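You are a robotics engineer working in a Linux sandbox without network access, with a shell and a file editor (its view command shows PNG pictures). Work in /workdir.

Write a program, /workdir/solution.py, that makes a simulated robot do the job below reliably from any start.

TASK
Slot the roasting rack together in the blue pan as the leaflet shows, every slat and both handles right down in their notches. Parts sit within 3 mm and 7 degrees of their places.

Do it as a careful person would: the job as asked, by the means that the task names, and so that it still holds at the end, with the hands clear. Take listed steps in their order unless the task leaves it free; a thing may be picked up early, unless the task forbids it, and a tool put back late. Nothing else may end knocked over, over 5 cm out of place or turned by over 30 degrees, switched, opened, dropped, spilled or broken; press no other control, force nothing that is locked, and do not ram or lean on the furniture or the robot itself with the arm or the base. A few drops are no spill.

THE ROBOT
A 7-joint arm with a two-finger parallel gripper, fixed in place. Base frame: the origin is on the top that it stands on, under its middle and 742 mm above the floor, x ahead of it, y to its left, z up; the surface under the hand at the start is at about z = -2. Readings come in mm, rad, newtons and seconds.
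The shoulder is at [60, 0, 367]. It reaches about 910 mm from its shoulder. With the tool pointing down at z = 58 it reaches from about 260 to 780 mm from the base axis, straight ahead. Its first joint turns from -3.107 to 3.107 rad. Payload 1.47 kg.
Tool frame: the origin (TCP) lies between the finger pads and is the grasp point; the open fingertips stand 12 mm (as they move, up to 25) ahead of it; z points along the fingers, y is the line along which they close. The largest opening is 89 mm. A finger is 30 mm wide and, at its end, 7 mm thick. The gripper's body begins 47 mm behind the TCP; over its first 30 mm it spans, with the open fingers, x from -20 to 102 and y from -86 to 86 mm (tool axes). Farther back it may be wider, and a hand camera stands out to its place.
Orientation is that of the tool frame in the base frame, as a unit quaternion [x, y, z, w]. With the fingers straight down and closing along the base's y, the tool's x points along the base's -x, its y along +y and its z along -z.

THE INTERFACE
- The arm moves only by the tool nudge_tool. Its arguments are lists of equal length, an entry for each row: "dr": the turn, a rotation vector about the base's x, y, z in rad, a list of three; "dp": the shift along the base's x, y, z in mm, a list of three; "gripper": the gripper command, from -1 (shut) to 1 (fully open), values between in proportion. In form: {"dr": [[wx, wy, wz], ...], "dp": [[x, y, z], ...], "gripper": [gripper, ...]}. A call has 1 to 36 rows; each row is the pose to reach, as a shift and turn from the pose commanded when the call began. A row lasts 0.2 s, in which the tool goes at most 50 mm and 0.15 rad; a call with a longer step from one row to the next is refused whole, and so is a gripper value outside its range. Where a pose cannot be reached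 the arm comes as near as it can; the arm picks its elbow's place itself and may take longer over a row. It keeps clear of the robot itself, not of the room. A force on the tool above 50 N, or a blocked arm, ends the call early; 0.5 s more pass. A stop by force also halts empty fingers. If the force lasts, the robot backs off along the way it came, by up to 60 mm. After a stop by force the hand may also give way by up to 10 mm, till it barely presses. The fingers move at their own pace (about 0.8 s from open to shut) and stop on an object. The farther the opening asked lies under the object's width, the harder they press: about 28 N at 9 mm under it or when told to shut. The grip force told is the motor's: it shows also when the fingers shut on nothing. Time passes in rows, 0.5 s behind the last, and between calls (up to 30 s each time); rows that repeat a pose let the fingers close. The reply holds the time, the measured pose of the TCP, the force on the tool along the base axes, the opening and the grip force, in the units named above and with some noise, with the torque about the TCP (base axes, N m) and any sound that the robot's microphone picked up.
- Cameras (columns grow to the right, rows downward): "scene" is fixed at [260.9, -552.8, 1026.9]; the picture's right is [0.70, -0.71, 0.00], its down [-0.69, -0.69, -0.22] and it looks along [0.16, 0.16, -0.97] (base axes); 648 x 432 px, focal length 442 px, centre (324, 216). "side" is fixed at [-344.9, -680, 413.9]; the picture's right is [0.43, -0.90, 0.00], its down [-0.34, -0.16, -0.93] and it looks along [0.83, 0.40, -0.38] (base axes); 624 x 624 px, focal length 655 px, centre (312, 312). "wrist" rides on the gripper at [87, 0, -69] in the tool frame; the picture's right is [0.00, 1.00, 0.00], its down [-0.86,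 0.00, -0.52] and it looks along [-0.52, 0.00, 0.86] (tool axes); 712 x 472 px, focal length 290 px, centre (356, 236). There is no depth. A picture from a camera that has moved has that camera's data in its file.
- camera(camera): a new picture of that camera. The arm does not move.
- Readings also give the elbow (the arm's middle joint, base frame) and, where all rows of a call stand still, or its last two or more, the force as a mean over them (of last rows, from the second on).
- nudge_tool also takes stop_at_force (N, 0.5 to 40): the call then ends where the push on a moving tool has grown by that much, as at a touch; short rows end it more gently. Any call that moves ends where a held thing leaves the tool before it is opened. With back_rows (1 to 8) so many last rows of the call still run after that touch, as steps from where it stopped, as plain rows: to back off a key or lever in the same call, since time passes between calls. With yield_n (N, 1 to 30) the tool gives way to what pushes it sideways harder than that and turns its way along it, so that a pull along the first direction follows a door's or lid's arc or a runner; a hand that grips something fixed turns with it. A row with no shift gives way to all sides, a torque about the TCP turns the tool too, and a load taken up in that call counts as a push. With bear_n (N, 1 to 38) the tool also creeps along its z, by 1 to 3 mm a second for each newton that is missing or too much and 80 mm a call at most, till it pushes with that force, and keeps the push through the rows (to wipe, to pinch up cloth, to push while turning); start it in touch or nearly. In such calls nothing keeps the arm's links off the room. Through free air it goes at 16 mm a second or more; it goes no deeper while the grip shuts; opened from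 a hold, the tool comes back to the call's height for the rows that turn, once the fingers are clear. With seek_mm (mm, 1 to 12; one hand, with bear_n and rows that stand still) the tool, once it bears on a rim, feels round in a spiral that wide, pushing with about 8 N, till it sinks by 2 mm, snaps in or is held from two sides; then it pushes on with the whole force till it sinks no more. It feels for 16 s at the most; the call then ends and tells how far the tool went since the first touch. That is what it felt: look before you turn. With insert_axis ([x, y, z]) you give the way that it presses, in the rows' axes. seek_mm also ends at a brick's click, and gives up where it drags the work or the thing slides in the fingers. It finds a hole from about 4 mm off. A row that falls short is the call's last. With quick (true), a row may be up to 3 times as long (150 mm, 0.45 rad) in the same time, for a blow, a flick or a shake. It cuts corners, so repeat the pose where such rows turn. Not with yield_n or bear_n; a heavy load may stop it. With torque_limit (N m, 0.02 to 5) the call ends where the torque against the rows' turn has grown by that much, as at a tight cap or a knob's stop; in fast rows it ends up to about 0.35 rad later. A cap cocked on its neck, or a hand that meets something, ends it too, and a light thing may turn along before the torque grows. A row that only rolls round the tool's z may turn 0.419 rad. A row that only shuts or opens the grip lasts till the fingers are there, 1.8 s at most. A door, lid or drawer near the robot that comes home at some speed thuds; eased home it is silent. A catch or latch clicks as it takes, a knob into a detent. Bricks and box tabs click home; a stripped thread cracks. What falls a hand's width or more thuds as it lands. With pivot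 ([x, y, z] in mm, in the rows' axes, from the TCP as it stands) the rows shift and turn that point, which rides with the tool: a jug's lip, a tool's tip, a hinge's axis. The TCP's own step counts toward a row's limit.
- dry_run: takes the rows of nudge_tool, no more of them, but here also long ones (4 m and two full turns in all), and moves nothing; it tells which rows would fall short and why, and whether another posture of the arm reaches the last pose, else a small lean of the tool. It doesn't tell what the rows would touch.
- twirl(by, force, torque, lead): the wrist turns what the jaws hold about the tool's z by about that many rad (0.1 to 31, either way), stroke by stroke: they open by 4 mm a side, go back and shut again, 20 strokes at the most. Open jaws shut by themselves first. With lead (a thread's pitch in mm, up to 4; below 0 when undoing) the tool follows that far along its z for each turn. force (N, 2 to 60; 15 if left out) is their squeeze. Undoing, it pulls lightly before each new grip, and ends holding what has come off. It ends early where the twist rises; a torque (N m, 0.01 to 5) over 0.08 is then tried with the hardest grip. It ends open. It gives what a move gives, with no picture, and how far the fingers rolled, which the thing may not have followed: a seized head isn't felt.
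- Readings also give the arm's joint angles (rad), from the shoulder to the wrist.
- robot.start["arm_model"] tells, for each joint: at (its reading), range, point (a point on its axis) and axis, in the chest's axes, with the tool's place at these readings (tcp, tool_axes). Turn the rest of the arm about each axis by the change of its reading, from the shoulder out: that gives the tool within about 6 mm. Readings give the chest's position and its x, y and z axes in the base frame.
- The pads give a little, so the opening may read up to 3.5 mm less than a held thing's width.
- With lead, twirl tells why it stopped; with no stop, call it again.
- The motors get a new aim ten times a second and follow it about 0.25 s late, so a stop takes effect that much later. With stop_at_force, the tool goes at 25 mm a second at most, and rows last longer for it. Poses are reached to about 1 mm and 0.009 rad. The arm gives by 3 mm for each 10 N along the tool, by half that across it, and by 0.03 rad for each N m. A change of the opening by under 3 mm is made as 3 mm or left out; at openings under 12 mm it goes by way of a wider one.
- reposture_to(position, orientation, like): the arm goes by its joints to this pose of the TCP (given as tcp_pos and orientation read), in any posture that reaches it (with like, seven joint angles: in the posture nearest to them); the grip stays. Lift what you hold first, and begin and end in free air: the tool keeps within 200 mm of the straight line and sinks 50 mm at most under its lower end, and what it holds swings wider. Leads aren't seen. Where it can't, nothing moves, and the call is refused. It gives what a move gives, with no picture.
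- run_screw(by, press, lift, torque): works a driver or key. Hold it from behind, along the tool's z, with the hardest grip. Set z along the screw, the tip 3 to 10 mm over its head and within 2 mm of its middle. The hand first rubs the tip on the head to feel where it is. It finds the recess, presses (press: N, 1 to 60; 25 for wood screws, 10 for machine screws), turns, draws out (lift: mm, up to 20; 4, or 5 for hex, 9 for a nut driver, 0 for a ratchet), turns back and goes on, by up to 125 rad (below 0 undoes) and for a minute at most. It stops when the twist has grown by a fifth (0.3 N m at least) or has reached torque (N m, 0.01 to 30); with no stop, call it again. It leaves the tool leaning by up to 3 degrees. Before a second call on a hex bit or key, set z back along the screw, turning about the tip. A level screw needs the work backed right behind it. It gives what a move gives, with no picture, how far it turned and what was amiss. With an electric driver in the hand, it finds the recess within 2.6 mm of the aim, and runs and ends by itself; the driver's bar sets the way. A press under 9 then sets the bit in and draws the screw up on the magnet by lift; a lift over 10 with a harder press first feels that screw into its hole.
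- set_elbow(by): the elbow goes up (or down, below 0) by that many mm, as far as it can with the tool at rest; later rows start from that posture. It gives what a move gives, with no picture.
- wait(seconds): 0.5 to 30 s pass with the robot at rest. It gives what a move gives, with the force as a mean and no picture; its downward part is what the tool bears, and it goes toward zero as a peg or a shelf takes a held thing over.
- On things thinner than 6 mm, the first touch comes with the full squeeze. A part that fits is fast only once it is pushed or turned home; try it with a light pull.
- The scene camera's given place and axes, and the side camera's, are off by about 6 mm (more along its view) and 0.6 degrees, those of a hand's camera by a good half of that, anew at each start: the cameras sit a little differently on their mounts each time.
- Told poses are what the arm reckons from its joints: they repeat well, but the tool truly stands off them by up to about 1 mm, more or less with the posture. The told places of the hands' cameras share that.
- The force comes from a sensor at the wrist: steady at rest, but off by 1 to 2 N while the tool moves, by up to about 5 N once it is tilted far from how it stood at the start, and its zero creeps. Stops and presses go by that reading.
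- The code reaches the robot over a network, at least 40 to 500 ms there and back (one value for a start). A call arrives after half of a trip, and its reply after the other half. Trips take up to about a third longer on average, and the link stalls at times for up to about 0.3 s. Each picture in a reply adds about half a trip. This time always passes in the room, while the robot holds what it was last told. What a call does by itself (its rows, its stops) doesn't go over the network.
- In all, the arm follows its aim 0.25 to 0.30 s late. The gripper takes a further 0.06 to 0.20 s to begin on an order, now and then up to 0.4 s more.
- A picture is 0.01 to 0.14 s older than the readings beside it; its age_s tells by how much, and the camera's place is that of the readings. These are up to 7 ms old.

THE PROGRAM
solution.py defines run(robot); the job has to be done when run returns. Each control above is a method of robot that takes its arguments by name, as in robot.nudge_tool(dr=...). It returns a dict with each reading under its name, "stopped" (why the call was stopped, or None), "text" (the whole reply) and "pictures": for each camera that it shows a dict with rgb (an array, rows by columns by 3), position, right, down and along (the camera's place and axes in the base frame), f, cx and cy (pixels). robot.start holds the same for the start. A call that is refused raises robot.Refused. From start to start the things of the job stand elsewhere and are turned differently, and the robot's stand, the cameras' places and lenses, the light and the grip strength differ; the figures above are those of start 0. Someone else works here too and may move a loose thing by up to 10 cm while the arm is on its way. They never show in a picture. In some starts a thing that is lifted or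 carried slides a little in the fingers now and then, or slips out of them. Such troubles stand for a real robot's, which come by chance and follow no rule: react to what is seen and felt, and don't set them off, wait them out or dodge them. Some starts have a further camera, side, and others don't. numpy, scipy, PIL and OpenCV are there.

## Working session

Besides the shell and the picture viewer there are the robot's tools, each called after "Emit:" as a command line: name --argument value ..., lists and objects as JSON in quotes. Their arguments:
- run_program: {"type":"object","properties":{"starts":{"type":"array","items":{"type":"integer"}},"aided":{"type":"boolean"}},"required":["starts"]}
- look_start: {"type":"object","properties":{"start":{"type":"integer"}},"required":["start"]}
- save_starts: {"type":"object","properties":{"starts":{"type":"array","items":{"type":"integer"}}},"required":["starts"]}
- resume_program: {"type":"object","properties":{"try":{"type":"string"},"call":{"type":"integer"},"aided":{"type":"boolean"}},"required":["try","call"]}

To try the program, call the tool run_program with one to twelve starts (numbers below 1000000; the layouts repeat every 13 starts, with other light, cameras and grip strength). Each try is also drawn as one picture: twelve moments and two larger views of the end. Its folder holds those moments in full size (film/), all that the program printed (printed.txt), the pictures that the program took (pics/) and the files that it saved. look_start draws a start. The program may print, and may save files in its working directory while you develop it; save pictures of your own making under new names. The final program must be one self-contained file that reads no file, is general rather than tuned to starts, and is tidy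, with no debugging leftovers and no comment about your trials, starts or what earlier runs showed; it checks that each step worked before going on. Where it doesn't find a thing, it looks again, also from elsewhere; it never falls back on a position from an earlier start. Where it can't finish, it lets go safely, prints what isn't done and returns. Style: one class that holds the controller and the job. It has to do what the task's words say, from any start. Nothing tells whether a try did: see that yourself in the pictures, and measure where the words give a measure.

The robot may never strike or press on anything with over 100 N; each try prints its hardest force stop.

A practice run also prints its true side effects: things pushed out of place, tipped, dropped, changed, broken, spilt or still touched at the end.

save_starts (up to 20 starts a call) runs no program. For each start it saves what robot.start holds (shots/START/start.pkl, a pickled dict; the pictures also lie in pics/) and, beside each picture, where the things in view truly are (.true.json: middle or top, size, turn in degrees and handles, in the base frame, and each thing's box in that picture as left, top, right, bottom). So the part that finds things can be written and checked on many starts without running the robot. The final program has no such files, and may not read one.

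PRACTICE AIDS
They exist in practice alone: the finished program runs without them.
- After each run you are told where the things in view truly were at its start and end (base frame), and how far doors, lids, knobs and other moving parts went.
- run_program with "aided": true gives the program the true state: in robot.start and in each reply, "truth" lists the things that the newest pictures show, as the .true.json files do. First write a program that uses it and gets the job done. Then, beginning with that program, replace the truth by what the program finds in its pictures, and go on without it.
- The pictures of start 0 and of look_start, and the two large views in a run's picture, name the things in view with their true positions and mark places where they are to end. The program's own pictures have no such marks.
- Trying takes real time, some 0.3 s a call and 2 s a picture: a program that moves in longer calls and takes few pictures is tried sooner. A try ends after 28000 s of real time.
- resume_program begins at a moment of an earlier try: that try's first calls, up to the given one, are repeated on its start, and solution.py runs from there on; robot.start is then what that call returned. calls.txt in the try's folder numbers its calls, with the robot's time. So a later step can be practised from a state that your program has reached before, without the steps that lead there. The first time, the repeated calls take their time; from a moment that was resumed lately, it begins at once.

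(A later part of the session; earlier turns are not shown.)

```bash
cd /workdir && sed -n 1,470p sol.py
```

```text
"""Slots the roasting rack together in the blue pan, in the leaflet's order.

Lengths are in mm, angles in rad, forces in N. A pose on the table is (x, y, yaw) in the base
frame. The x axis of a part runs along it, that of a board along its slots, and that of the pan
along its long side, as the slats will. Heights count from the table or from a part's lower edge.
"""
from contextlib import suppress
from itertools import product
from types import SimpleNamespace

import cv2
import numpy as np
from scipy import ndimage
from scipy.optimize import least_squares
from scipy.spatial.transform import Rotation

UP = np.array([0.0, 0.0, 1.0])

# The arm and the hand.
SHOULDER = np.array([60.0, 0.0, 367.0])
WRIST_BACK, WRIST_ASIDE, WRIST_REACH = 246.7, 76.0, 640.0
NEAREST, EASY_REACH = 210.0, (235.0, 694.0)
EASY_TWIST, MAX_TWIST = 2.4, 2.95
STAND = (-135.0, 135.0, -145.0, 230.0)
MAX_OPENING, FINGERTIP = 89.0, 24.0
CARRY_HEIGHT, SURVEY_HEIGHT, HEADROOM = 200.0, 345.0, 100.0

# The pan, the boards and the parts.
RIM_HALF, RIM_HEIGHT, PAN_FLOOR = (147.1, 124.6), 36.0, 4.0
BOARD_TOP, BLOCK_AT, HOLDER_HALF, MAX_SLANT = 12.0, 60.0, 8.0, 0.5
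PLATE_AT, NOTCH_PITCH, NOTCH_RISE, LOWEST_SEAT = 95.0, 24.0, 5.43, 28.0
BAR_HEIGHT, RED_HEIGHT, MAX_ROLL = 22.0, 58.0, 0.08
MAP_CELL = 4.0
MAP_AXIS = np.arange(-1150, 1151, MAP_CELL)

# half: half length; top: height of the upper edge at the middle and at the end; crown: where
# shut fingertips land on the middle; grip: height of the TCP; entry: depth of the joint;
# balance: height of the centre of mass; stations: how far off its middle it may be taken;
# probes: where it is pressed home (along, height).
PLATE = SimpleNamespace(name="plate", half=106.0, top=(42.0, 66.0), crown=45.4, grip=44.0,
                        thick=3.0, jaws=24.0, entry=19.0, balance=27.5, stations=(72, 92),
                        probes=[(0, 45.4)])
SLAT = SimpleNamespace(name="slat", half=114.0, top=(22.0, 22.0), crown=22.0, grip=29.0,
                       thick=3.0, jaws=19.0, entry=18.0, balance=11.0, stations=(25, 50, 75, 100),
                       probes=[(0, 22.0)])
HANDLE = SimpleNamespace(name="handle", half=114.0, top=(22.0, 22.0), crown=65.0, grip=58.0,
                         thick=14.0, jaws=34.0, entry=18.0, stations=(8, 15, 22),
                         probes=[(-76, 22.0), (76, 22.0)])


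class Unfinished(Exception):
    """A step could not be brought to a good end."""


class Astray(Unfinished):
    """A part is neither in the fingers nor where it belongs."""


def wrap(angle):
    return (angle + np.pi) % (2 * np.pi) - np.pi


def heading(yaw):
    return np.array([np.cos(yaw), np.sin(yaw), 0.0])


def turn(vector):
    return Rotation.from_rotvec(vector).as_matrix()


def turn_between(old, new):
    return Rotation.from_matrix(new @ old.T).as_rotvec()


def upright(yaw):
    """The tool pointing down, with its x axis (the camera's side) along yaw."""
    ahead = heading(yaw)
    return np.column_stack([ahead, np.cross(-UP, ahead), -UP])


def bearing(point):
    return np.arctan2(point[1] - SHOULDER[1], point[0] - SHOULDER[0])


def radius(points):
    return np.linalg.norm(np.asarray(points)[..., :2] - SHOULDER[:2], axis=-1)


def within(point, near, far):
    """The point, moved along its bearing into the given ring round the shoulder."""
    flat = SHOULDER + heading(bearing(point)) * np.clip(radius(point), near, far)
    return np.array([flat[0], flat[1], point[2]])


def nearest(height):
    """How near the upright tool may come at that height without the elbow jutting out behind."""
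    return np.interp(height, (165, 280, 345), (EASY_REACH[0], 300, 315))


def farthest(height):
    """How far from the shoulder the upright tool easily goes at that height."""
    return WRIST_ASIDE - 10 + np.sqrt(WRIST_REACH ** 2 - (height + WRIST_BACK - SHOULDER[2]) ** 2)


def lean_and_twist(point, rot):
    """Splits an orientation into its lean from upright and the roll that the wrist needs."""
    axis = np.cross(-UP, rot[:, 2])
    sine = np.linalg.norm(axis)
    lean = axis * np.arctan2(sine, -rot[2, 2]) / max(sine, 1e-9)
    ahead = turn(-lean) @ rot[:, 0]
    return lean, wrap(bearing(point) - np.arctan2(ahead[1], ahead[0]))


def reachable(point, rot, twist=EASY_TWIST):
    wrist = point - WRIST_BACK * rot[:, 2] - SHOULDER
    along = wrist @ rot[:, 2]
    across = np.linalg.norm(wrist - along * rot[:, 2])
    return (np.hypot(across - WRIST_ASIDE, along) <= WRIST_REACH
            and np.hypot(*wrist[:2]) >= NEAREST and abs(lean_and_twist(point, rot)[1]) <= twist)


def cramp(point, rot):
    """How much nearer to the shoulder the wrist is than it easily goes."""
    return max(0.0, EASY_REACH[0] - 7 - radius(point - WRIST_BACK * rot[:, 2]))


def strain(point, rot):
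    """How unwelcome a pose is to the wrist; infinite where the arm cannot take it."""
    if not reachable(point, rot, MAX_TWIST):
        return np.inf
    twist = abs(lean_and_twist(point, rot)[1])
    return 2 * twist + 40 * max(0, twist - EASY_TWIST) + cramp(point, rot)


def leaned(rot, target, back):
    """An orientation, leaned about its x axis as far as the arm needs to point the tool at a
    target from that far back."""
    def cost(lean):
        tilted = rot @ turn([lean, 0, 0])
        point = target - back * tilted[:, 2]
        return 60 * abs(lean) + cramp(point, tilted) + 100 * (not reachable(point, tilted))

    return rot @ turn([min(np.arange(-8, 9) * 0.08, key=cost), 0, 0])


def fingertip(opening):
    """How far the fingertips stand ahead of the TCP; they swing on an arc."""
    return FINGERTIP - 54.3 + np.sqrt(55.0 ** 2 - (opening / 2 - 9.0) ** 2)


def clearance(point, rot, opening, obstacles, held=0.0):
    """How far the hand keeps off the given points while it shuts to the width held."""
    x, y, z = ((obstacles - point) @ rot).T
    back = fingertip(opening) - z
    width = opening / 2 + np.interp(back, (5.5, 6.5, 45, 58, 75), (7, 14.5, 14.5, 29, 45))
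    between = np.minimum(held / 2 - np.abs(y), 25 - back) - 1
    fingers = np.max([np.abs(x) - 16, np.abs(y) - width, -back, between], axis=0)
    body = np.max([np.abs(x - 31) - 71, np.abs(y) - 30, z + 47], axis=0)
    return np.minimum(fingers, body).min(initial=99.0)


def placed(pose, points):
    """Points given in a thing's own frame, in the frame in which it has that pose."""
    return np.asarray(points, float) @ turn(UP * pose[2]).T + [pose[0], pose[1], 0.0]


def shifted(pose, change):
    """A pose moved and turned in its own frame."""
    return np.array([*placed(pose, [change[0], change[1], 0.0])[:2], pose[2] + change[2]])


def pose_along(point, ahead):
    return np.array([point[0], point[1], np.arctan2(ahead[1], ahead[0])])


def relative(pose, points):
    """The inverse of placed."""
    return (np.asarray(points, float) - [pose[0], pose[1], 0.0]) @ turn(UP * pose[2])


def outline(half, count, corner=0.0):
    """Points along the four sides of a rectangle, and the outward normals there."""
    points, normals = [], []
    for axis in (0, 1):
        run = np.linspace(-1, 1, count) * (half[1 - axis] - corner)
        for side in (-1, 1):
            normal = np.eye(3)[axis] * side
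            points.append(normal * half[axis] + np.outer(run, np.eye(3)[1 - axis]))
            normals.append(np.tile(normal, (count, 1)))
    return np.vstack(points), np.vstack(normals)


def gap_between(thing, other, shift):
    """The clearance of two things once the first is shifted; below zero where they overlap."""
    gap = -np.inf
    for yaw in np.add.outer([thing.pose[2], other.pose[2]], [0, np.pi / 2]).ravel():
        extent = sum(np.abs(heading(yaw - t.pose[2])[:2]) @ t.half for t in (thing, other))
        apart = (thing.pose[:2] + shift - other.pose[:2]) @ heading(yaw)[:2]
        gap = np.maximum(gap, np.abs(apart) - extent)
    return gap


def grid(xs, ys, z):
    """Points indexed [x, y]; z is one height, or one for each x."""
    x, y = np.meshgrid(xs, ys, indexing="ij")
    return np.stack([x, y, np.zeros_like(x) + np.reshape(z, (-1, 1))], axis=-1)


def profile(kind, xs):
    """The heights of a part's lower and upper edge at places along it."""
    xs = np.abs(xs)
    upper = np.interp(xs, (0, kind.half), kind.top)
    if kind is not PLATE:
        return np.where(np.abs(xs - PLATE_AT) < 2.3, 8.0, 0.0), upper
    notch = np.round(xs / NOTCH_PITCH)
    notched = np.abs(xs - notch * NOTCH_PITCH) < 2.3
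    return np.zeros_like(xs), np.where(notched, 32 + notch * NOTCH_RISE, upper)


def skin(kind, step):
    """A part's surface in patches: their places, their normals as long as their areas, and
    whether they are dull rather than mirroring."""
    xs = np.arange(step / 2 - kind.half, kind.half, step)
    lower, upper = profile(kind, xs)
    rows = int(kind.top[0] / min(step, 7.0))
    patches = []
    for side in (-1, 1):
        patches += [(xs, side * 1.5, lower + share * (upper - lower),
                     0, side * step * (upper - lower) / rows, kind is PLATE)
                    for share in (np.arange(rows) + 0.5) / rows]
        patches += [(xs, side * 0.75, lower, -1.5 * step, 0, True),
                    (xs, side * 0.75, upper, 1.5 * step, 0, True)]
        if kind is HANDLE:
            red, post = xs[np.abs(xs) < 38], np.arange(BAR_HEIGHT + step / 2, RED_HEIGHT, step)
            for aside in (-5.25, -1.75, 1.75, 5.25):
                patches += [(red, aside, RED_HEIGHT, side * 3.5 * step, 0, True),
                            (red, 0, RED_HEIGHT + aside, 0, side * 3.5 * step, True)]
            patches += [(x, 0, post, 0, side * 5 * step, True) for x in (-50, 50)]
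    x, y, z, up, out, dull = np.hstack([np.broadcast_arrays(*patch) for patch in patches])
    return np.column_stack([x, y, z]), np.column_stack([0 * x, out, up]), dull


def contour(kind, step):
    """Points all round a part's middle plane, and the outward normals there."""
    xs = np.linspace(-kind.half, kind.half, 2000)
    lower, upper = profile(kind, xs)
    x, z = np.r_[xs, xs[::-1], xs[0]], np.r_[lower, upper[::-1], lower[0]]
    run = np.r_[0, np.cumsum(np.hypot(np.diff(x), np.diff(z)))]
    stations = np.arange(0, run[-1], step)
    points = np.column_stack([np.interp(stations, run, values) for values in (x, 0 * x, z)])
    return points, np.cross([0, 1, 0], np.gradient(points, step, axis=0))


def axes_of(picture):
    axes = np.column_stack([picture["right"], picture["down"], picture["along"]])
    return Rotation.from_matrix(axes).as_matrix()


def peak(values):
    """The index of the largest value, with its fraction."""
    i = int(np.argmax(values))
    if i in (0, len(values) - 1):
        return float(i)
    before, top, after = values[i - 1:i + 2]
    return i + 0.5 * (before - after) / min(before - 2 * top + after, -1e-9)


class RackBuilder:
    """The controller and the job."""

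    def __init__(self, robot):
        self.robot = robot
        self.reading = robot.start
        self.aim, self.aim_rot = self.tool()
        self.jaws = MAX_OPENING
        self.table = 0.0
        picture = robot.start["pictures"]["wrist"]
        self.camera_place = (picture["position"] - self.aim) @ self.aim_rot
        self.camera_axes = self.aim_rot.T @ axes_of(picture)
        self.mount = np.zeros(6)
        self.pan = SimpleNamespace(name="pan", half=RIM_HALF, pose=None, slid=np.zeros(3),
                                   slots=[])
        self.slat_board = self.new_board("slat board", 117.5, 31.0, 8.0, [SLAT] * 7)
        self.plate_board = self.new_board("plate board", 110.0, 50.0, 12.0,
                                          [HANDLE, HANDLE, PLATE, PLATE])
        self.things = [self.pan, self.slat_board, self.plate_board]
        self.seats = self.leaflet()
        self.surveys = []
        self.room_map = None
        self.held = None
        self.off_grip = np.zeros(3)
        self.loose = []
        self.dice = np.random.default_rng(0)

    @staticmethod
    def new_board(name, half_width, pitch, block_height, kinds):
        slots = [SimpleNamespace(y=pitch * (i - (len(kinds) - 1) / 2), kind=kind)
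                 for i, kind in enumerate(kinds)]
        return SimpleNamespace(name=name, half=(130.0, half_width), pose=None, slid=np.zeros(3),
                               slots=slots, block_height=block_height)

    @staticmethod
    def leaflet():
        """The parts' places in the pan: plates, slats from the middle outward, handles."""
        seats = [SimpleNamespace(kind=PLATE, at=np.array([side * PLATE_AT, 0, PAN_FLOOR]),
                                 yaw=np.pi / 2, done=False) for side in (1, -1)]
        for notch in (0, 1, -1, 2, -2, 3, -3, 4, -4):
            at = np.array([0, notch * NOTCH_PITCH, LOWEST_SEAT + abs(notch) * NOTCH_RISE])
            seats.append(SimpleNamespace(kind=HANDLE if abs(notch) == 4 else SLAT, at=at,
                                         yaw=0.0, done=False))
        return seats

    def note(self, *words):  # DEV
        pass  # DEV

    # ---------------------------------------------------------------- moving

    def tool(self):
        return (np.array(self.reading["tcp_pos"], float),
                Rotation.from_quat(self.reading["orientation"]).as_matrix())

    def world(self, pose, points):
        return placed(pose, points) + UP * self.table

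    def follow(self, path, **options):
        """Sends poses as rows and keeps track of the commanded pose. True if it ended early."""
        for first in range(0, len(path), 36):
            rows = path[first:first + 36]
            self.reading = self.robot.nudge_tool(
                dp=[(point - self.aim).tolist() for point, _ in rows],
                dr=[turn_between(self.aim_rot, rot).tolist() for _, rot in rows],
                gripper=[2 * self.jaws / MAX_OPENING - 1] * len(rows), **options)
            if self.held and ("left the tool" in (self.reading["stopped"] or "")
                              or not self.grips(self.held.thick, MAX_OPENING)):
                self.aim, self.aim_rot = self.tool()
                name = self.held.name
                self.forget_hold()
                raise Astray("a %s slipped out of the fingers" % name)
            short = "out of reach" in self.reading["text"]
            if not (short or self.reading["stopped"]):
                self.aim, self.aim_rot = rows[-1]
                continue
            way = rows[-1][0] - self.aim
            if options and not short and way @ way > 0.01:
                share = (self.tool()[0] - self.aim) @ way / (way @ way)
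                self.aim = self.aim + share * way
                self.aim_rot = turn(np.clip(share, 0, 1)
                                    * turn_between(self.aim_rot, rows[-1][1])) @ self.aim_rot
            else:
                self.aim, self.aim_rot = self.tool()
            return True
        return False

    def move(self, point, rot=None, step=40.0, dwell=0, **options):
        """A straight move, by step mm a row. True if it ended early."""
        rot = self.aim_rot if rot is None else rot
        way, spin = point - self.aim, turn_between(self.aim_rot, rot)
        count = int(max(np.linalg.norm(way) / step, np.linalg.norm(spin) / 0.13)) + 1
        shares = list(np.arange(1, count + 1) / count) + [1.0] * dwell
        return self.follow([(self.aim + s * way, turn(s * spin) @ self.aim_rot) for s in shares],
                           **options)

    def travel(self, point, rot, height=CARRY_HEIGHT):
        """Goes to a pose in free air. An upper arm that has wound round is unwound on the way."""
        if not self.held and abs(self.reading["joint angles"][2]) > np.pi / 2:
            high = within([*self.aim[:2], self.table + SURVEY_HEIGHT], 420.0, 480.0)
            self.cross_to(high, upright(bearing(high)), height)
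            self.unwind(high, upright(bearing(high)))
        self.cross_to(point, rot, height)
        self.raise_elbow()

    def cross_to(self, point, rot, height):
        """Up to that height, across and down, the wrist rolling within its range."""
        level = max(self.table + height, point[2])
        far = farthest(level)
        start = within([*self.aim[:2], max(level, self.aim[2])], NEAREST, far)
        end = within([*point[:2], level], NEAREST, far)
        lean0, twist0 = lean_and_twist(self.aim, self.aim_rot)
        lean1, twist1 = lean_and_twist(point, rot)
        twist0 += 2 * np.pi * round((self.reading["joint angles"][6] - twist0) / (2 * np.pi))
        shares = np.linspace(0, 1, 200)
        fine = [(self.aim + s * (start - self.aim), self.aim_rot) for s in shares]
        for s in shares:
            spot = within(start + s * (end - start), min(300.0, *radius([start, end])), far)
            yaw = bearing(spot) - twist0 - s * (twist1 - twist0)
            fine.append((spot, turn(lean0 + s * (lean1 - lean0)) @ upright(yaw)))
        fine += [(end + s * (point - end), rot) for s in shares]
        path = fine[:1]
        for here, ahead in zip(fine, fine[1:]):
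            if (np.linalg.norm(ahead[0] - path[-1][0]) > 45
                    or np.trace(ahead[1] @ path[-1][1].T) < 1 + 2 * np.cos(0.14)):
                path.append(here)
        self.follow(path[1:] + [(point, rot)] * 2)
        if self.reading["stopped"]:
            raise Unfinished("the arm was stopped on its way: " + self.reading["stopped"])
        if not self.is_at(point, rot):
            self.note('!! short', self.tool()[0], point, self.reading['joint angles'])  # DEV
            if not self.unwind(end, rot) or self.move(point, rot, dwell=2):
                raise Unfinished("the arm cannot reach a place that it needs")
        spot, spot_rot = self.tool()
        self.aim = self.aim + 0.3 * (spot - self.aim)
        self.aim_rot = turn(0.3 * turn_between(self.aim_rot, spot_rot)) @ self.aim_rot

    def is_at(self, point, rot):
        spot, spot_rot = self.tool()
        return (np.linalg.norm(spot - point) < 5
                and np.linalg.norm(turn_between(spot_rot, rot)) < 0.03)

    def unwind(self, point, rot):
        """Takes the pose with the elbow up and the wrist in the middle of its range. False if
        there is no way to."""
        like = [bearing(point), 0.2, 0.0, 2.0, 0.0, 1.0, lean_and_twist(point, rot)[1]]
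        self.note('unwind', self.reading['joint angles'])  # DEV
        try:
            self.reading = self.robot.reposture_to(
                position=point.tolist(), like=[float(angle) for angle in like],
                orientation=Rotation.from_matrix(rot).as_quat().tolist())
        except self.robot.Refused:
            return False
        self.aim, self.aim_rot = self.tool()
        return True

    def raise_elbow(self):
        """Keeps the elbow on top, for it wanders sideways, toward any wall beside the robot."""
        for _ in range(2):
            if abs(np.cross(heading(bearing(self.aim)), self.reading["elbow"] - SHOULDER)[2]) > 40:
                self.note('elbow', self.reading['joint angles'])  # DEV
                with suppress(self.robot.Refused):
                    self.reading = self.robot.set_elbow(by=300)

    def set_jaws(self, opening):
        self.jaws = opening
        self.move(self.aim, dwell=1)

    def shut_at_floor(self):
        """Shuts the fingers bit by bit, the hand drawing back as their tips swing forward."""
        while 30 < self.jaws > self.reading["opening"] - 2:
            before, self.jaws = self.jaws, self.jaws - 7
            back = fingertip(self.jaws) - fingertip(before)
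            self.move(self.aim - back * self.aim_rot[:, 2], dwell=1)
        self.set_jaws(0.0)

    def load(self):
        """The force and the torque on the tool at rest."""
        self.move(self.aim, dwell=1)
        return np.array([*self.reading["ft_force"], *self.reading["torque"]])

    def grips(self, thickness, excess=3.0):
        return max(1.8, thickness - 3.5) < self.reading["opening"] < thickness + excess

    def forget_hold(self):
        """Notes where the held part leaves the hand."""
        ahead = self.aim_rot[:, 0]
        self.loose[-1] = pose_along(self.aim - self.off_grip[0] * ahead, ahead)
        self.held, self.off_grip = None, np.zeros(3)

    def touch_down(self, height, beyond, force, step=2.0):
        """Goes down till it really presses on something, at most so far beyond the height at
        which that is expected. Tells how far above that height it ended."""
        free = self.reading["ft_force"][2]
        for _ in range(6):
            before = self.tool()[0][2]
            stopped = self.move(np.array([*self.aim[:2], height - beyond]), step=step,
                                stop_at_force=force)
            if (not stopped or before - self.tool()[0][2] < 0.5
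                    or self.reading["ft_force"][2] - free > force / 2):
                break
        return self.tool()[0][2] - height

    # ---------------------------------------------------------------- seeing
```

```bash
cd /workdir && sed -n 1222,1560p sol.py
```

```text
    def fit_part(self, seat):
        """Brings a part into its seat, and fetches it again wherever else it ends up."""
        for _ in range(8):
            try:
                if self.loose:
                    self.retrieve(seat.kind)
                else:
                    self.pick(seat.kind)
                seat.done = self.insert(seat)
            except Astray as trouble:
                self.note('!! slipped', seat.kind.name)  # DEV
                print("Looking for it: %s." % trouble)
            if seat.done:
                self.loose.pop()
                return
        raise Unfinished("a %s does not go into its place" % seat.kind.name)

    # ---------------------------------------------------------------- finding a fallen part

    def standing_parts(self):
        """The kind, pose and foot height of each part that stands on a board or in the pan."""
        parts = [(slot.kind, shifted(thing.pose, [0, slot.y, 0]), BOARD_TOP)
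                 for thing in self.things for slot in thing.slots if slot.kind]
        return parts + [(seat.kind, shifted(self.pan.pose, [*seat.at[:2], seat.yaw]), seat.at[2])
                        for seat in self.seats if seat.done]

    def cover(self, view, solids, grow=0):
        """The pixels that convex solids cover in a view."""
        mask = np.zeros(view.warm.shape, np.uint8)
        for solid in solids:
            pixels = self.project(view, solid)
            pixels = pixels[np.abs(pixels).max(1) < 5000]
            if len(pixels):
                cv2.fillConvexPoly(mask, cv2.convexHull(np.round(pixels).astype(np.int32)), 1)
        kernel = np.ones((2 * abs(grow) + 1,) * 2, np.uint8)
        return (cv2.dilate if grow > 0 else cv2.erode)(mask, kernel) > 0

    def known_parts(self, view):
        """The pixels where standing parts don't look like the ground that they mirror."""
        solids = []
        for kind, pose, foot in self.standing_parts():
            depth = kind.top[1] if kind is PLATE else 2
            for side in (-1, 1):
                spots = [(0, kind.top[0]), (side * (kind.half + 12), kind.top[1])]
                solids.append(self.world(pose, [(x, y, foot + max(0, z - drop)) for x, z in spots
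                                                for y in (-3, 3) for drop in (0, depth)]))
            if kind is HANDLE:
                solids.append(self.world(pose, [(x, y * width, foot + z) for x in (-54, 54)
                                                for width, z in ((3, 22), (11, 52), (11, 66))
                                                for y in (-1, 1)]))
        return self.cover(view, solids, 1)

    def over_table(self, view):
        """The pixels that show open table, or things of the job on it."""
        place, axes = self.camera_pose(view)
        pixels = np.dstack(np.indices(view.warm.shape)[::-1]) - view.centre
        rays = pixels @ axes[:, :2].T / view.focal + axes[:, 2]
        rays /= np.maximum(-rays[..., 2:], 0.1)
        return np.all([self.room(place + rays * (place[2] - self.table - height)) > 4
                       for height in (0, 30)], axis=0)

    def mark_strange(self, view, kind):
        """Adds the cue "strange": 1 on steel or red that no standing part explains, -1 on bare
        wood and bare pan, and 0 where there is no telling."""
        rim = outline(RIM_HALF, 20, corner=12)[0]
        pan = [self.world(self.pan.pose, np.vstack([rim, rim + UP * RIM_HEIGHT]))]
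        in_pan = self.cover(view, pan, -4)
        on_wood = self.over_table(view) & ~self.cover(view, pan, 3)
        known = self.known_parts(view)
        size = int(1.5 * view.focal * kind.top[1] / (view.place[2] - self.table - 40))
        disc = cv2.getStructuringElement(cv2.MORPH_ELLIPSE, (size, size))

        def ground(cue, region):
            shown = region & ~known & np.isfinite(cue)
            filled = np.where(shown, cue, np.median(np.append(cue[shown], 0))).astype(np.float32)
            return cv2.morphologyEx(cv2.blur(filled, (7, 7)), cv2.MORPH_CLOSE, disc)

        strange = np.zeros_like(view.warm)
        for region, tint, dark_worth in ((on_wood, view.warm, 0.5), (in_pan, -view.warm, 0.0)):
            full = ground(tint, region)
            contrast = (0.45 * full - tint) / 0.14
            if kind is PLATE:
                darkness = (ground(view.light, region) - view.light - 0.6) / 0.25
                contrast = np.maximum(contrast, np.minimum(darkness, dark_worth))
            trust = region * (full / 0.08 - 1.75).clip(0, 1)
            strange += trust * np.nan_to_num(contrast).clip(-1, 1)
        strange = np.fmax(strange, np.clip(-3 - view.yellow / 0.15, -1, 1))
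        strange[known & (strange > 0)] = 0
        view.strange = strange

    @staticmethod
    def mark_edges(view):
        """Adds the cue "edges": strength times cosine and sine of twice the gradient's angle."""
        shades = cv2.GaussianBlur(np.log(view.rgb + 20), (0, 0), 0.9)
        down, right = np.nan_to_num(np.gradient(shades, axis=(0, 1)))
        doubled = ((right + 1j * down) ** 2).sum(2)
        strength = np.sqrt(np.abs(doubled)) + 1e-6
        doubled /= strength * (cv2.GaussianBlur(strength, (0, 0), 2.5) + 0.04)
        view.edges = np.dstack([doubled.real, doubled.imag])

    def area_shown(self, view, patches, origins, rots):
        """For each of many poses, how much of the table a part hides where it should. Steel
        that mirrors the table looks like wood, and counts neither way."""
        points, normals, dull = patches
        eye = self.camera_pose(view)[0]
        spots = origins[:, None] + points @ rots.swapaxes(1, 2)
        eyes = np.einsum("ni,nij->nj", eye - origins, rots)
        facing = eyes @ normals.T - (points * normals).sum(1)
        depth = np.maximum(eye[2] - spots[..., 2], 100)
        shown = np.maximum(0, facing) / depth
        skyward = 2 * shown * (rots[:, 2] @ normals.T) / (normals ** 2).sum(1)
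        shown *= np.clip((skyward - 0.7) / 0.6, dull, 1) * ((eye[2] - self.table) / depth) ** 2
        return (shown * np.nan_to_num(self.sample(view, "soft_strange", spots))).sum(1)

    def edges_shown(self, view, rim, origins, rots):
        """For each of many poses, how much of a part's outline the view shows as edges."""
        points, normals = rim
        rays = np.einsum("ni,nij->nj", self.camera_pose(view)[0] - origins, rots)[:, None] - points
        rays /= np.linalg.norm(rays, axis=2, keepdims=True)
        facing = (rays * normals).sum(2)
        crease = np.clip(np.minimum(1.2 * facing, 8 * np.abs(rays[..., 1])), 0, 1) ** 2
        total = 0
        for side, weight in ((1.5, np.where(facing > 0, crease, 1)), (-1.5, facing > 0)):
            faces = origins + side * np.sign(rays[:, :1, 1]) * rots[:, :, 1]
            spots = faces[:, None] + points @ rots.swapaxes(1, 2)
            run = np.gradient(self.project(view, spots) @ [1, 1j], axis=1)
            cue = np.nan_to_num(self.sample(view, "soft_edges", spots)) @ [1, -1j]
            total -= (weight * (cue * (run / (np.abs(run) + 0.1)) ** 2).real).mean(1)
        return total

    def evidence(self, views, kind, origins, rots, scale):
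        """How well all views agree with a part at each of many poses, judged at that scale."""
        step = 2.0 if scale < 0.5 else 4.0 if scale < 2.0 else 12.0
        patches, rim = skin(kind, max(step, 4.0)), contour(kind, step)
        totals = np.array([self.area_shown(view, patches, origins, rots) for view in views])
        if scale < 3.0:
            totals += [130 * kind.top[0] * self.edges_shown(view, rim, origins, rots)
                       for view in views]
        spots = origins[:, None] + contour(kind, 20.0)[0] @ rots.swapaxes(1, 2)
        lowest = self.height_over_floor(spots).min(1)
        agreed = 300 * np.sinh(np.arcsinh(totals / 300).mean(0))
        return agreed - 5 * kind.top[0] * np.abs(lowest - np.clip(lowest, -scale, 70))

    @staticmethod
    def soften(views, scale):
        for view in views:
            lenient = np.maximum(view.strange, -np.clip(1 - 0.25 * scale ** 2, 0.15, 1))
            view.soft_strange = cv2.GaussianBlur(lenient, (0, 0), 0.6 * scale)
            view.soft_edges = cv2.GaussianBlur(view.edges, (0, 0), 0.6 * scale)

    def improve(self, views, kind, origins, rots, scales):
        """Lets each pose climb toward more evidence, by random steps of falling size."""
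        count, tries, dice = len(origins), 24, self.dice
        for scale in scales:
            self.soften(views, scale)
            for _ in range(4):
                steps = dice.normal(size=(tries, count, 6)) * (dice.random((tries, count, 6)) < 0.5)
                steps[0] = 0
                steps = steps.reshape(-1, 6) * scale * [2.5, 1, 1, 2 / kind.top[1], 0.012, 0.012]
                old = np.tile(rots, (tries, 1, 1))
                new = old @ turn(steps[:, 3:])
                pivots = np.outer(dice.choice([0, 0.5, 1], len(old)), UP * kind.crown)
                moved = (np.tile(origins, (tries, 1)) + np.einsum("nij,nj->ni", old - new, pivots)
                         + np.einsum("nij,nj->ni", old, steps[:, :3]))
                scores = self.evidence(views, kind, moved, new, scale)
                best = scores.reshape(tries, count).argmax(0) * count + np.arange(count)
                origins, rots, scores = moved[best], new[best], scores[best]
        order = np.argsort(-scores)
        return origins[order], rots[order], scores[order]

    def notches_shown(self, views, part, height):
        """How strongly the views show a slat's two notches at that height."""
        xs, zs = np.arange(-8, 8.1, 0.5), height + np.arange(-1.5, 2.0)
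        total = 0.0
        for view, end in product(views, (-PLATE_AT, PLATE_AT)):
            points = part.origin + grid(end + xs, zs, 0.0)[..., [0, 2, 1]] @ part.rot.T
            shades = np.log(self.sample(view, "rgb", points) + 20).mean(1)
            middle = shades[10:-10]
            odd = ((middle - shades[:-20]) * (middle - shades[20:])).sum(1)
            total += np.sqrt(np.nan_to_num(odd).clip(0, 1).max())
        return total

    def locate(self, kind, views, near):
        """The pose in space of a part that lies about near that pose, or None."""
        for view in views:
            self.mark_strange(view, kind)
            self.mark_edges(view)
        self.soften(views, 8.0)
        origins, rots = [], []
        for roll in np.arange(12) * np.pi / 6:
            wide = self.dice.choice([0.4, 1.0, 2.0], (4000, 1))
            scatter = self.dice.normal(size=(2, 4000, 3))
            places = [*near[:2], self.table + 28] + scatter[0] * wide * [45, 45, 14]
            angles = [near[2], 0, roll] + scatter[1] * wide ** [2, 1, 0] * [0.2, 0.06, 0]
            turns = Rotation.from_euler("ZYX", angles).as_matrix()
            places -= turns[:, :, 2] * kind.crown / 2
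            best = np.argsort(-self.evidence(views, kind, places, turns, 8.0))[:3]
            origins.append(places[best])
            rots.append(turns[best])
        origins, rots, _ = self.improve(views, kind, np.vstack(origins), np.vstack(rots),
                                        (7, 5.5, 4, 3, 2.5))
        origins, rots, _ = self.improve(views, kind, origins[:14], rots[:14], (2.5, 2, 1.5))
        origins = np.vstack([origins[:3], origins[:3] + rots[:3, :, 2] * kind.top[0]])
        rots = np.vstack([rots[:3], rots[:3] * [1, -1, -1]])
        origins, rots, scores = self.improve(views, kind, origins, rots, np.geomspace(1.4, 0.15, 7))
        self.note("located", scores.round(), np.degrees(np.arccos(rots[:, 2, 2])).round())  # DEV
        part = SimpleNamespace(kind=kind, origin=origins[0], rot=rots[0])
        outlined = np.mean([self.edges_shown(view, contour(kind, 2.0), origins, rots)[0]
                            for view in views])
        part.score = scores[0], outlined  # DEV
        self.note("outlined", outlined)  # DEV
        if kind is SLAT:
            low, high = (self.notches_shown(views, part, height) for height in (3, BAR_HEIGHT - 3))
            part.notch = low, high  # DEV
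            self.note("notches", low, high)  # DEV
            if high > low + 0.5 * part.rot[2, 2]:
                part.origin = part.origin + part.rot[:, 2] * BAR_HEIGHT
                part.rot = part.rot * [1, -1, -1]
        return part if scores[0] > 2000 and outlined > 0.6 else None

    def search(self, kind):
        """Looks for a stray part from all sides: where it was last, then on the pan and boards."""
        self.jaws = MAX_OPENING
        for near in self.loose[::-1] + [thing.pose for thing in self.things]:
            point = within([*near[:2], self.table + 165], EASY_REACH[0], farthest(165))
            views = []
            first = 1 if lean_and_twist(self.aim, self.aim_rot)[1] > 0 else -1
            for twist in first * np.linspace(2.2, -2.2, 4):
                self.travel(point, upright(bearing(point) - twist), height=0.0)
                views.append(self.look())
            for thing in self.things:
                before = thing.pose
                if np.linalg.norm((before - near)[:2]) < 260 and not self.refit(thing, views):
                    self.inspect(thing)
                thing.slid = thing.slid + thing.pose - before
            part = self.locate(kind, views, near)
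            if part:
                middle = part.origin + part.rot[:, 2] * kind.crown / 2
                self.loose[-1] = pose_along(middle, part.rot[:, 0])
                return part
        raise Unfinished("a fallen %s is not to be found" % kind.name)

    # ---------------------------------------------------------------- picking a fallen part up

    def holders(self):
        """The blocks on the boards and the sockets in the pan, two for each part."""
        holders = [SimpleNamespace(pose=shifted(board.pose, [0, slot.y, 0]), floor=BOARD_TOP,
                                   height=board.block_height, span=(BLOCK_AT - 7, BLOCK_AT + 7),
                                   empty=not slot.kind)
                   for board in self.things[1:] for slot in board.slots]
        return holders + [SimpleNamespace(pose=shifted(self.pan.pose, [*seat.at[:2], seat.yaw]),
                                          floor=PAN_FLOOR, height=PLATE.entry, span=(85.0, 114.0),
                                          empty=not seat.done) for seat in self.seats[:2]]

    def lanes(self, kind):
        """The strips of bare floor on which a part can lie flat."""
        if kind is PLATE:
            return [SimpleNamespace(pose=self.pan.pose + [0, 0, np.pi / 2], floor=PAN_FLOOR)]
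        slots = self.plate_board.slots
        return [SimpleNamespace(pose=shifted(self.plate_board.pose, [0, (a.y + b.y) / 2, 0]),
                                floor=BOARD_TOP)
                for a, b in zip(slots, slots[1:]) if not (a.kind or b.kind)]

    def obstacles(self, part=None):
        """Points on the pan's rim, the boards' edges, the holders and the standing parts; with
        a part, only those near the line that it lies along."""
        points = [self.world(self.pan.pose, outline(np.subtract(RIM_HALF, inset), 80)[0]
                             + UP * RIM_HEIGHT) for inset in (0, 5)]
        points += [self.world(board.pose, outline(board.half, 70)[0] + UP * (BOARD_TOP - 3.6))
                   for board in self.things[1:]]
        points += [self.world(pose, skin(kind, 4.0)[0] + UP * foot)
                   for kind, pose, foot in self.standing_parts()]
        for holder in self.holders():
            tops = grid(np.outer((-1, 1), np.linspace(*holder.span, 4)).ravel(),
                        np.linspace(-HOLDER_HALF, HOLDER_HALF, 4), holder.floor + holder.height)
            points.append(self.world(holder.pose, tops.reshape(-1, 3)))
        points = np.vstack(points)
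        if part is None:
            return points
        return points[np.linalg.norm((points - part.origin) @ part.rot[:, 1:], axis=1) < 150]

    def height_over_floor(self, points):
        """How far points are above the table, the board or the pan's floor beneath them."""
        heights = points[..., 2] - self.table
        for thing in self.things:
            inside = (np.abs(relative(thing.pose, points)[..., :2]) < thing.half).all(-1)
            heights = heights - inside * (PAN_FLOOR if thing is self.pan else BOARD_TOP)
        return heights

    def way_to_floor(self, point, rot, opening):
        """How far the hand can go ahead till a fingertip meets the floor."""
        tips = grid((-15, 15), np.outer((-1, 1), opening / 2 + np.array([0, 7])).ravel(),
                    fingertip(opening)).reshape(-1, 3)
        return self.height_over_floor(point + tips @ rot.T).min() / -rot[2, 2]

    def crowding(self, point, rot):
        """A cost for the bulk of the hand being over things that aren't known."""
        bulges = np.array([[102, 0, -60], [-75, 0, -90], [0, 80, -70], [0, -80, -70]])
        return 0.2 * np.clip(-self.room(point + bulges @ rot.T), 0, 60).max()

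    @staticmethod
    def tool_axes_along(part, leans, pitches=(0.0,)):
        """Orientations of the tool with its x axis along a part, and how much each is tilted."""
        for ahead in (part.rot[:, 0], -part.rot[:, 0]):
            across = np.cross(-UP, ahead) / np.hypot(*ahead[:2])
            rot = np.column_stack([ahead, across, np.cross(ahead, across)])
            for lean, pitch in product(leans, pitches):
                yield rot @ turn([lean, pitch, 0]), np.hypot(lean, pitch)

    @staticmethod
    def section(part, along, rot):
        """A cut through a part as the tool meets it: its middle, its width, how far past the
        middle the fingertips must and may go, and a cost for what shutting them will do."""
        kind, rise = part.kind, part.rot[:, 2] @ rot
        if kind is HANDLE:
            middle = part.origin + part.rot @ [along, 0, RED_HEIGHT]
            return middle, kind.thick, 4.0, FINGERTIP, 10 * np.arccos(-rise[2])
        height = np.interp(abs(along) + 15, (0, kind.half), kind.top)
        middle = part.origin + part.rot @ [along, 0, height / 2]
        _, width, depth = np.abs(rise) * (height - kind.thick)
        slope = np.degrees(np.arcsin(np.clip(-rise[2], -1, 1)))
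        cost = np.interp(slope, (-60, -40, -20, -12, -8, 12, 25, 40, 60, 90),
                         (30, 40, 55, 40, 12, 10, 25, 15, 3, 0))
        cost *= 2 if kind is PLATE and slope < 0 else 1
        if abs(slope) < 52:
            return middle, width + kind.thick, depth / 2 - 1, depth / 2 + 6, cost
        deepest = kind.crown + FINGERTIP - kind.grip - 1.5
        return middle, width + kind.thick, 6 - depth / 2, deepest - depth / 2, cost

    def heights_of(self, part):
        """How high a stray part's surface is above the table."""
        return skin(part.kind, 4.0)[0] @ part.rot[2] + part.origin[2] - self.table

    def plan_grasp(self, part, obstacles, margin=0.5):
        """The best way to take a stray part, by its middle if possible, with the hand keeping
        that far off the obstacles. None if there is none."""
        kind, plans = part.kind, []
        leeways = [(4, 4), (4, 1.5), (1.5, 4), (1.5, 1.5)] + [(8, 8)] * (kind is HANDLE)
        stations = [0.0]
```

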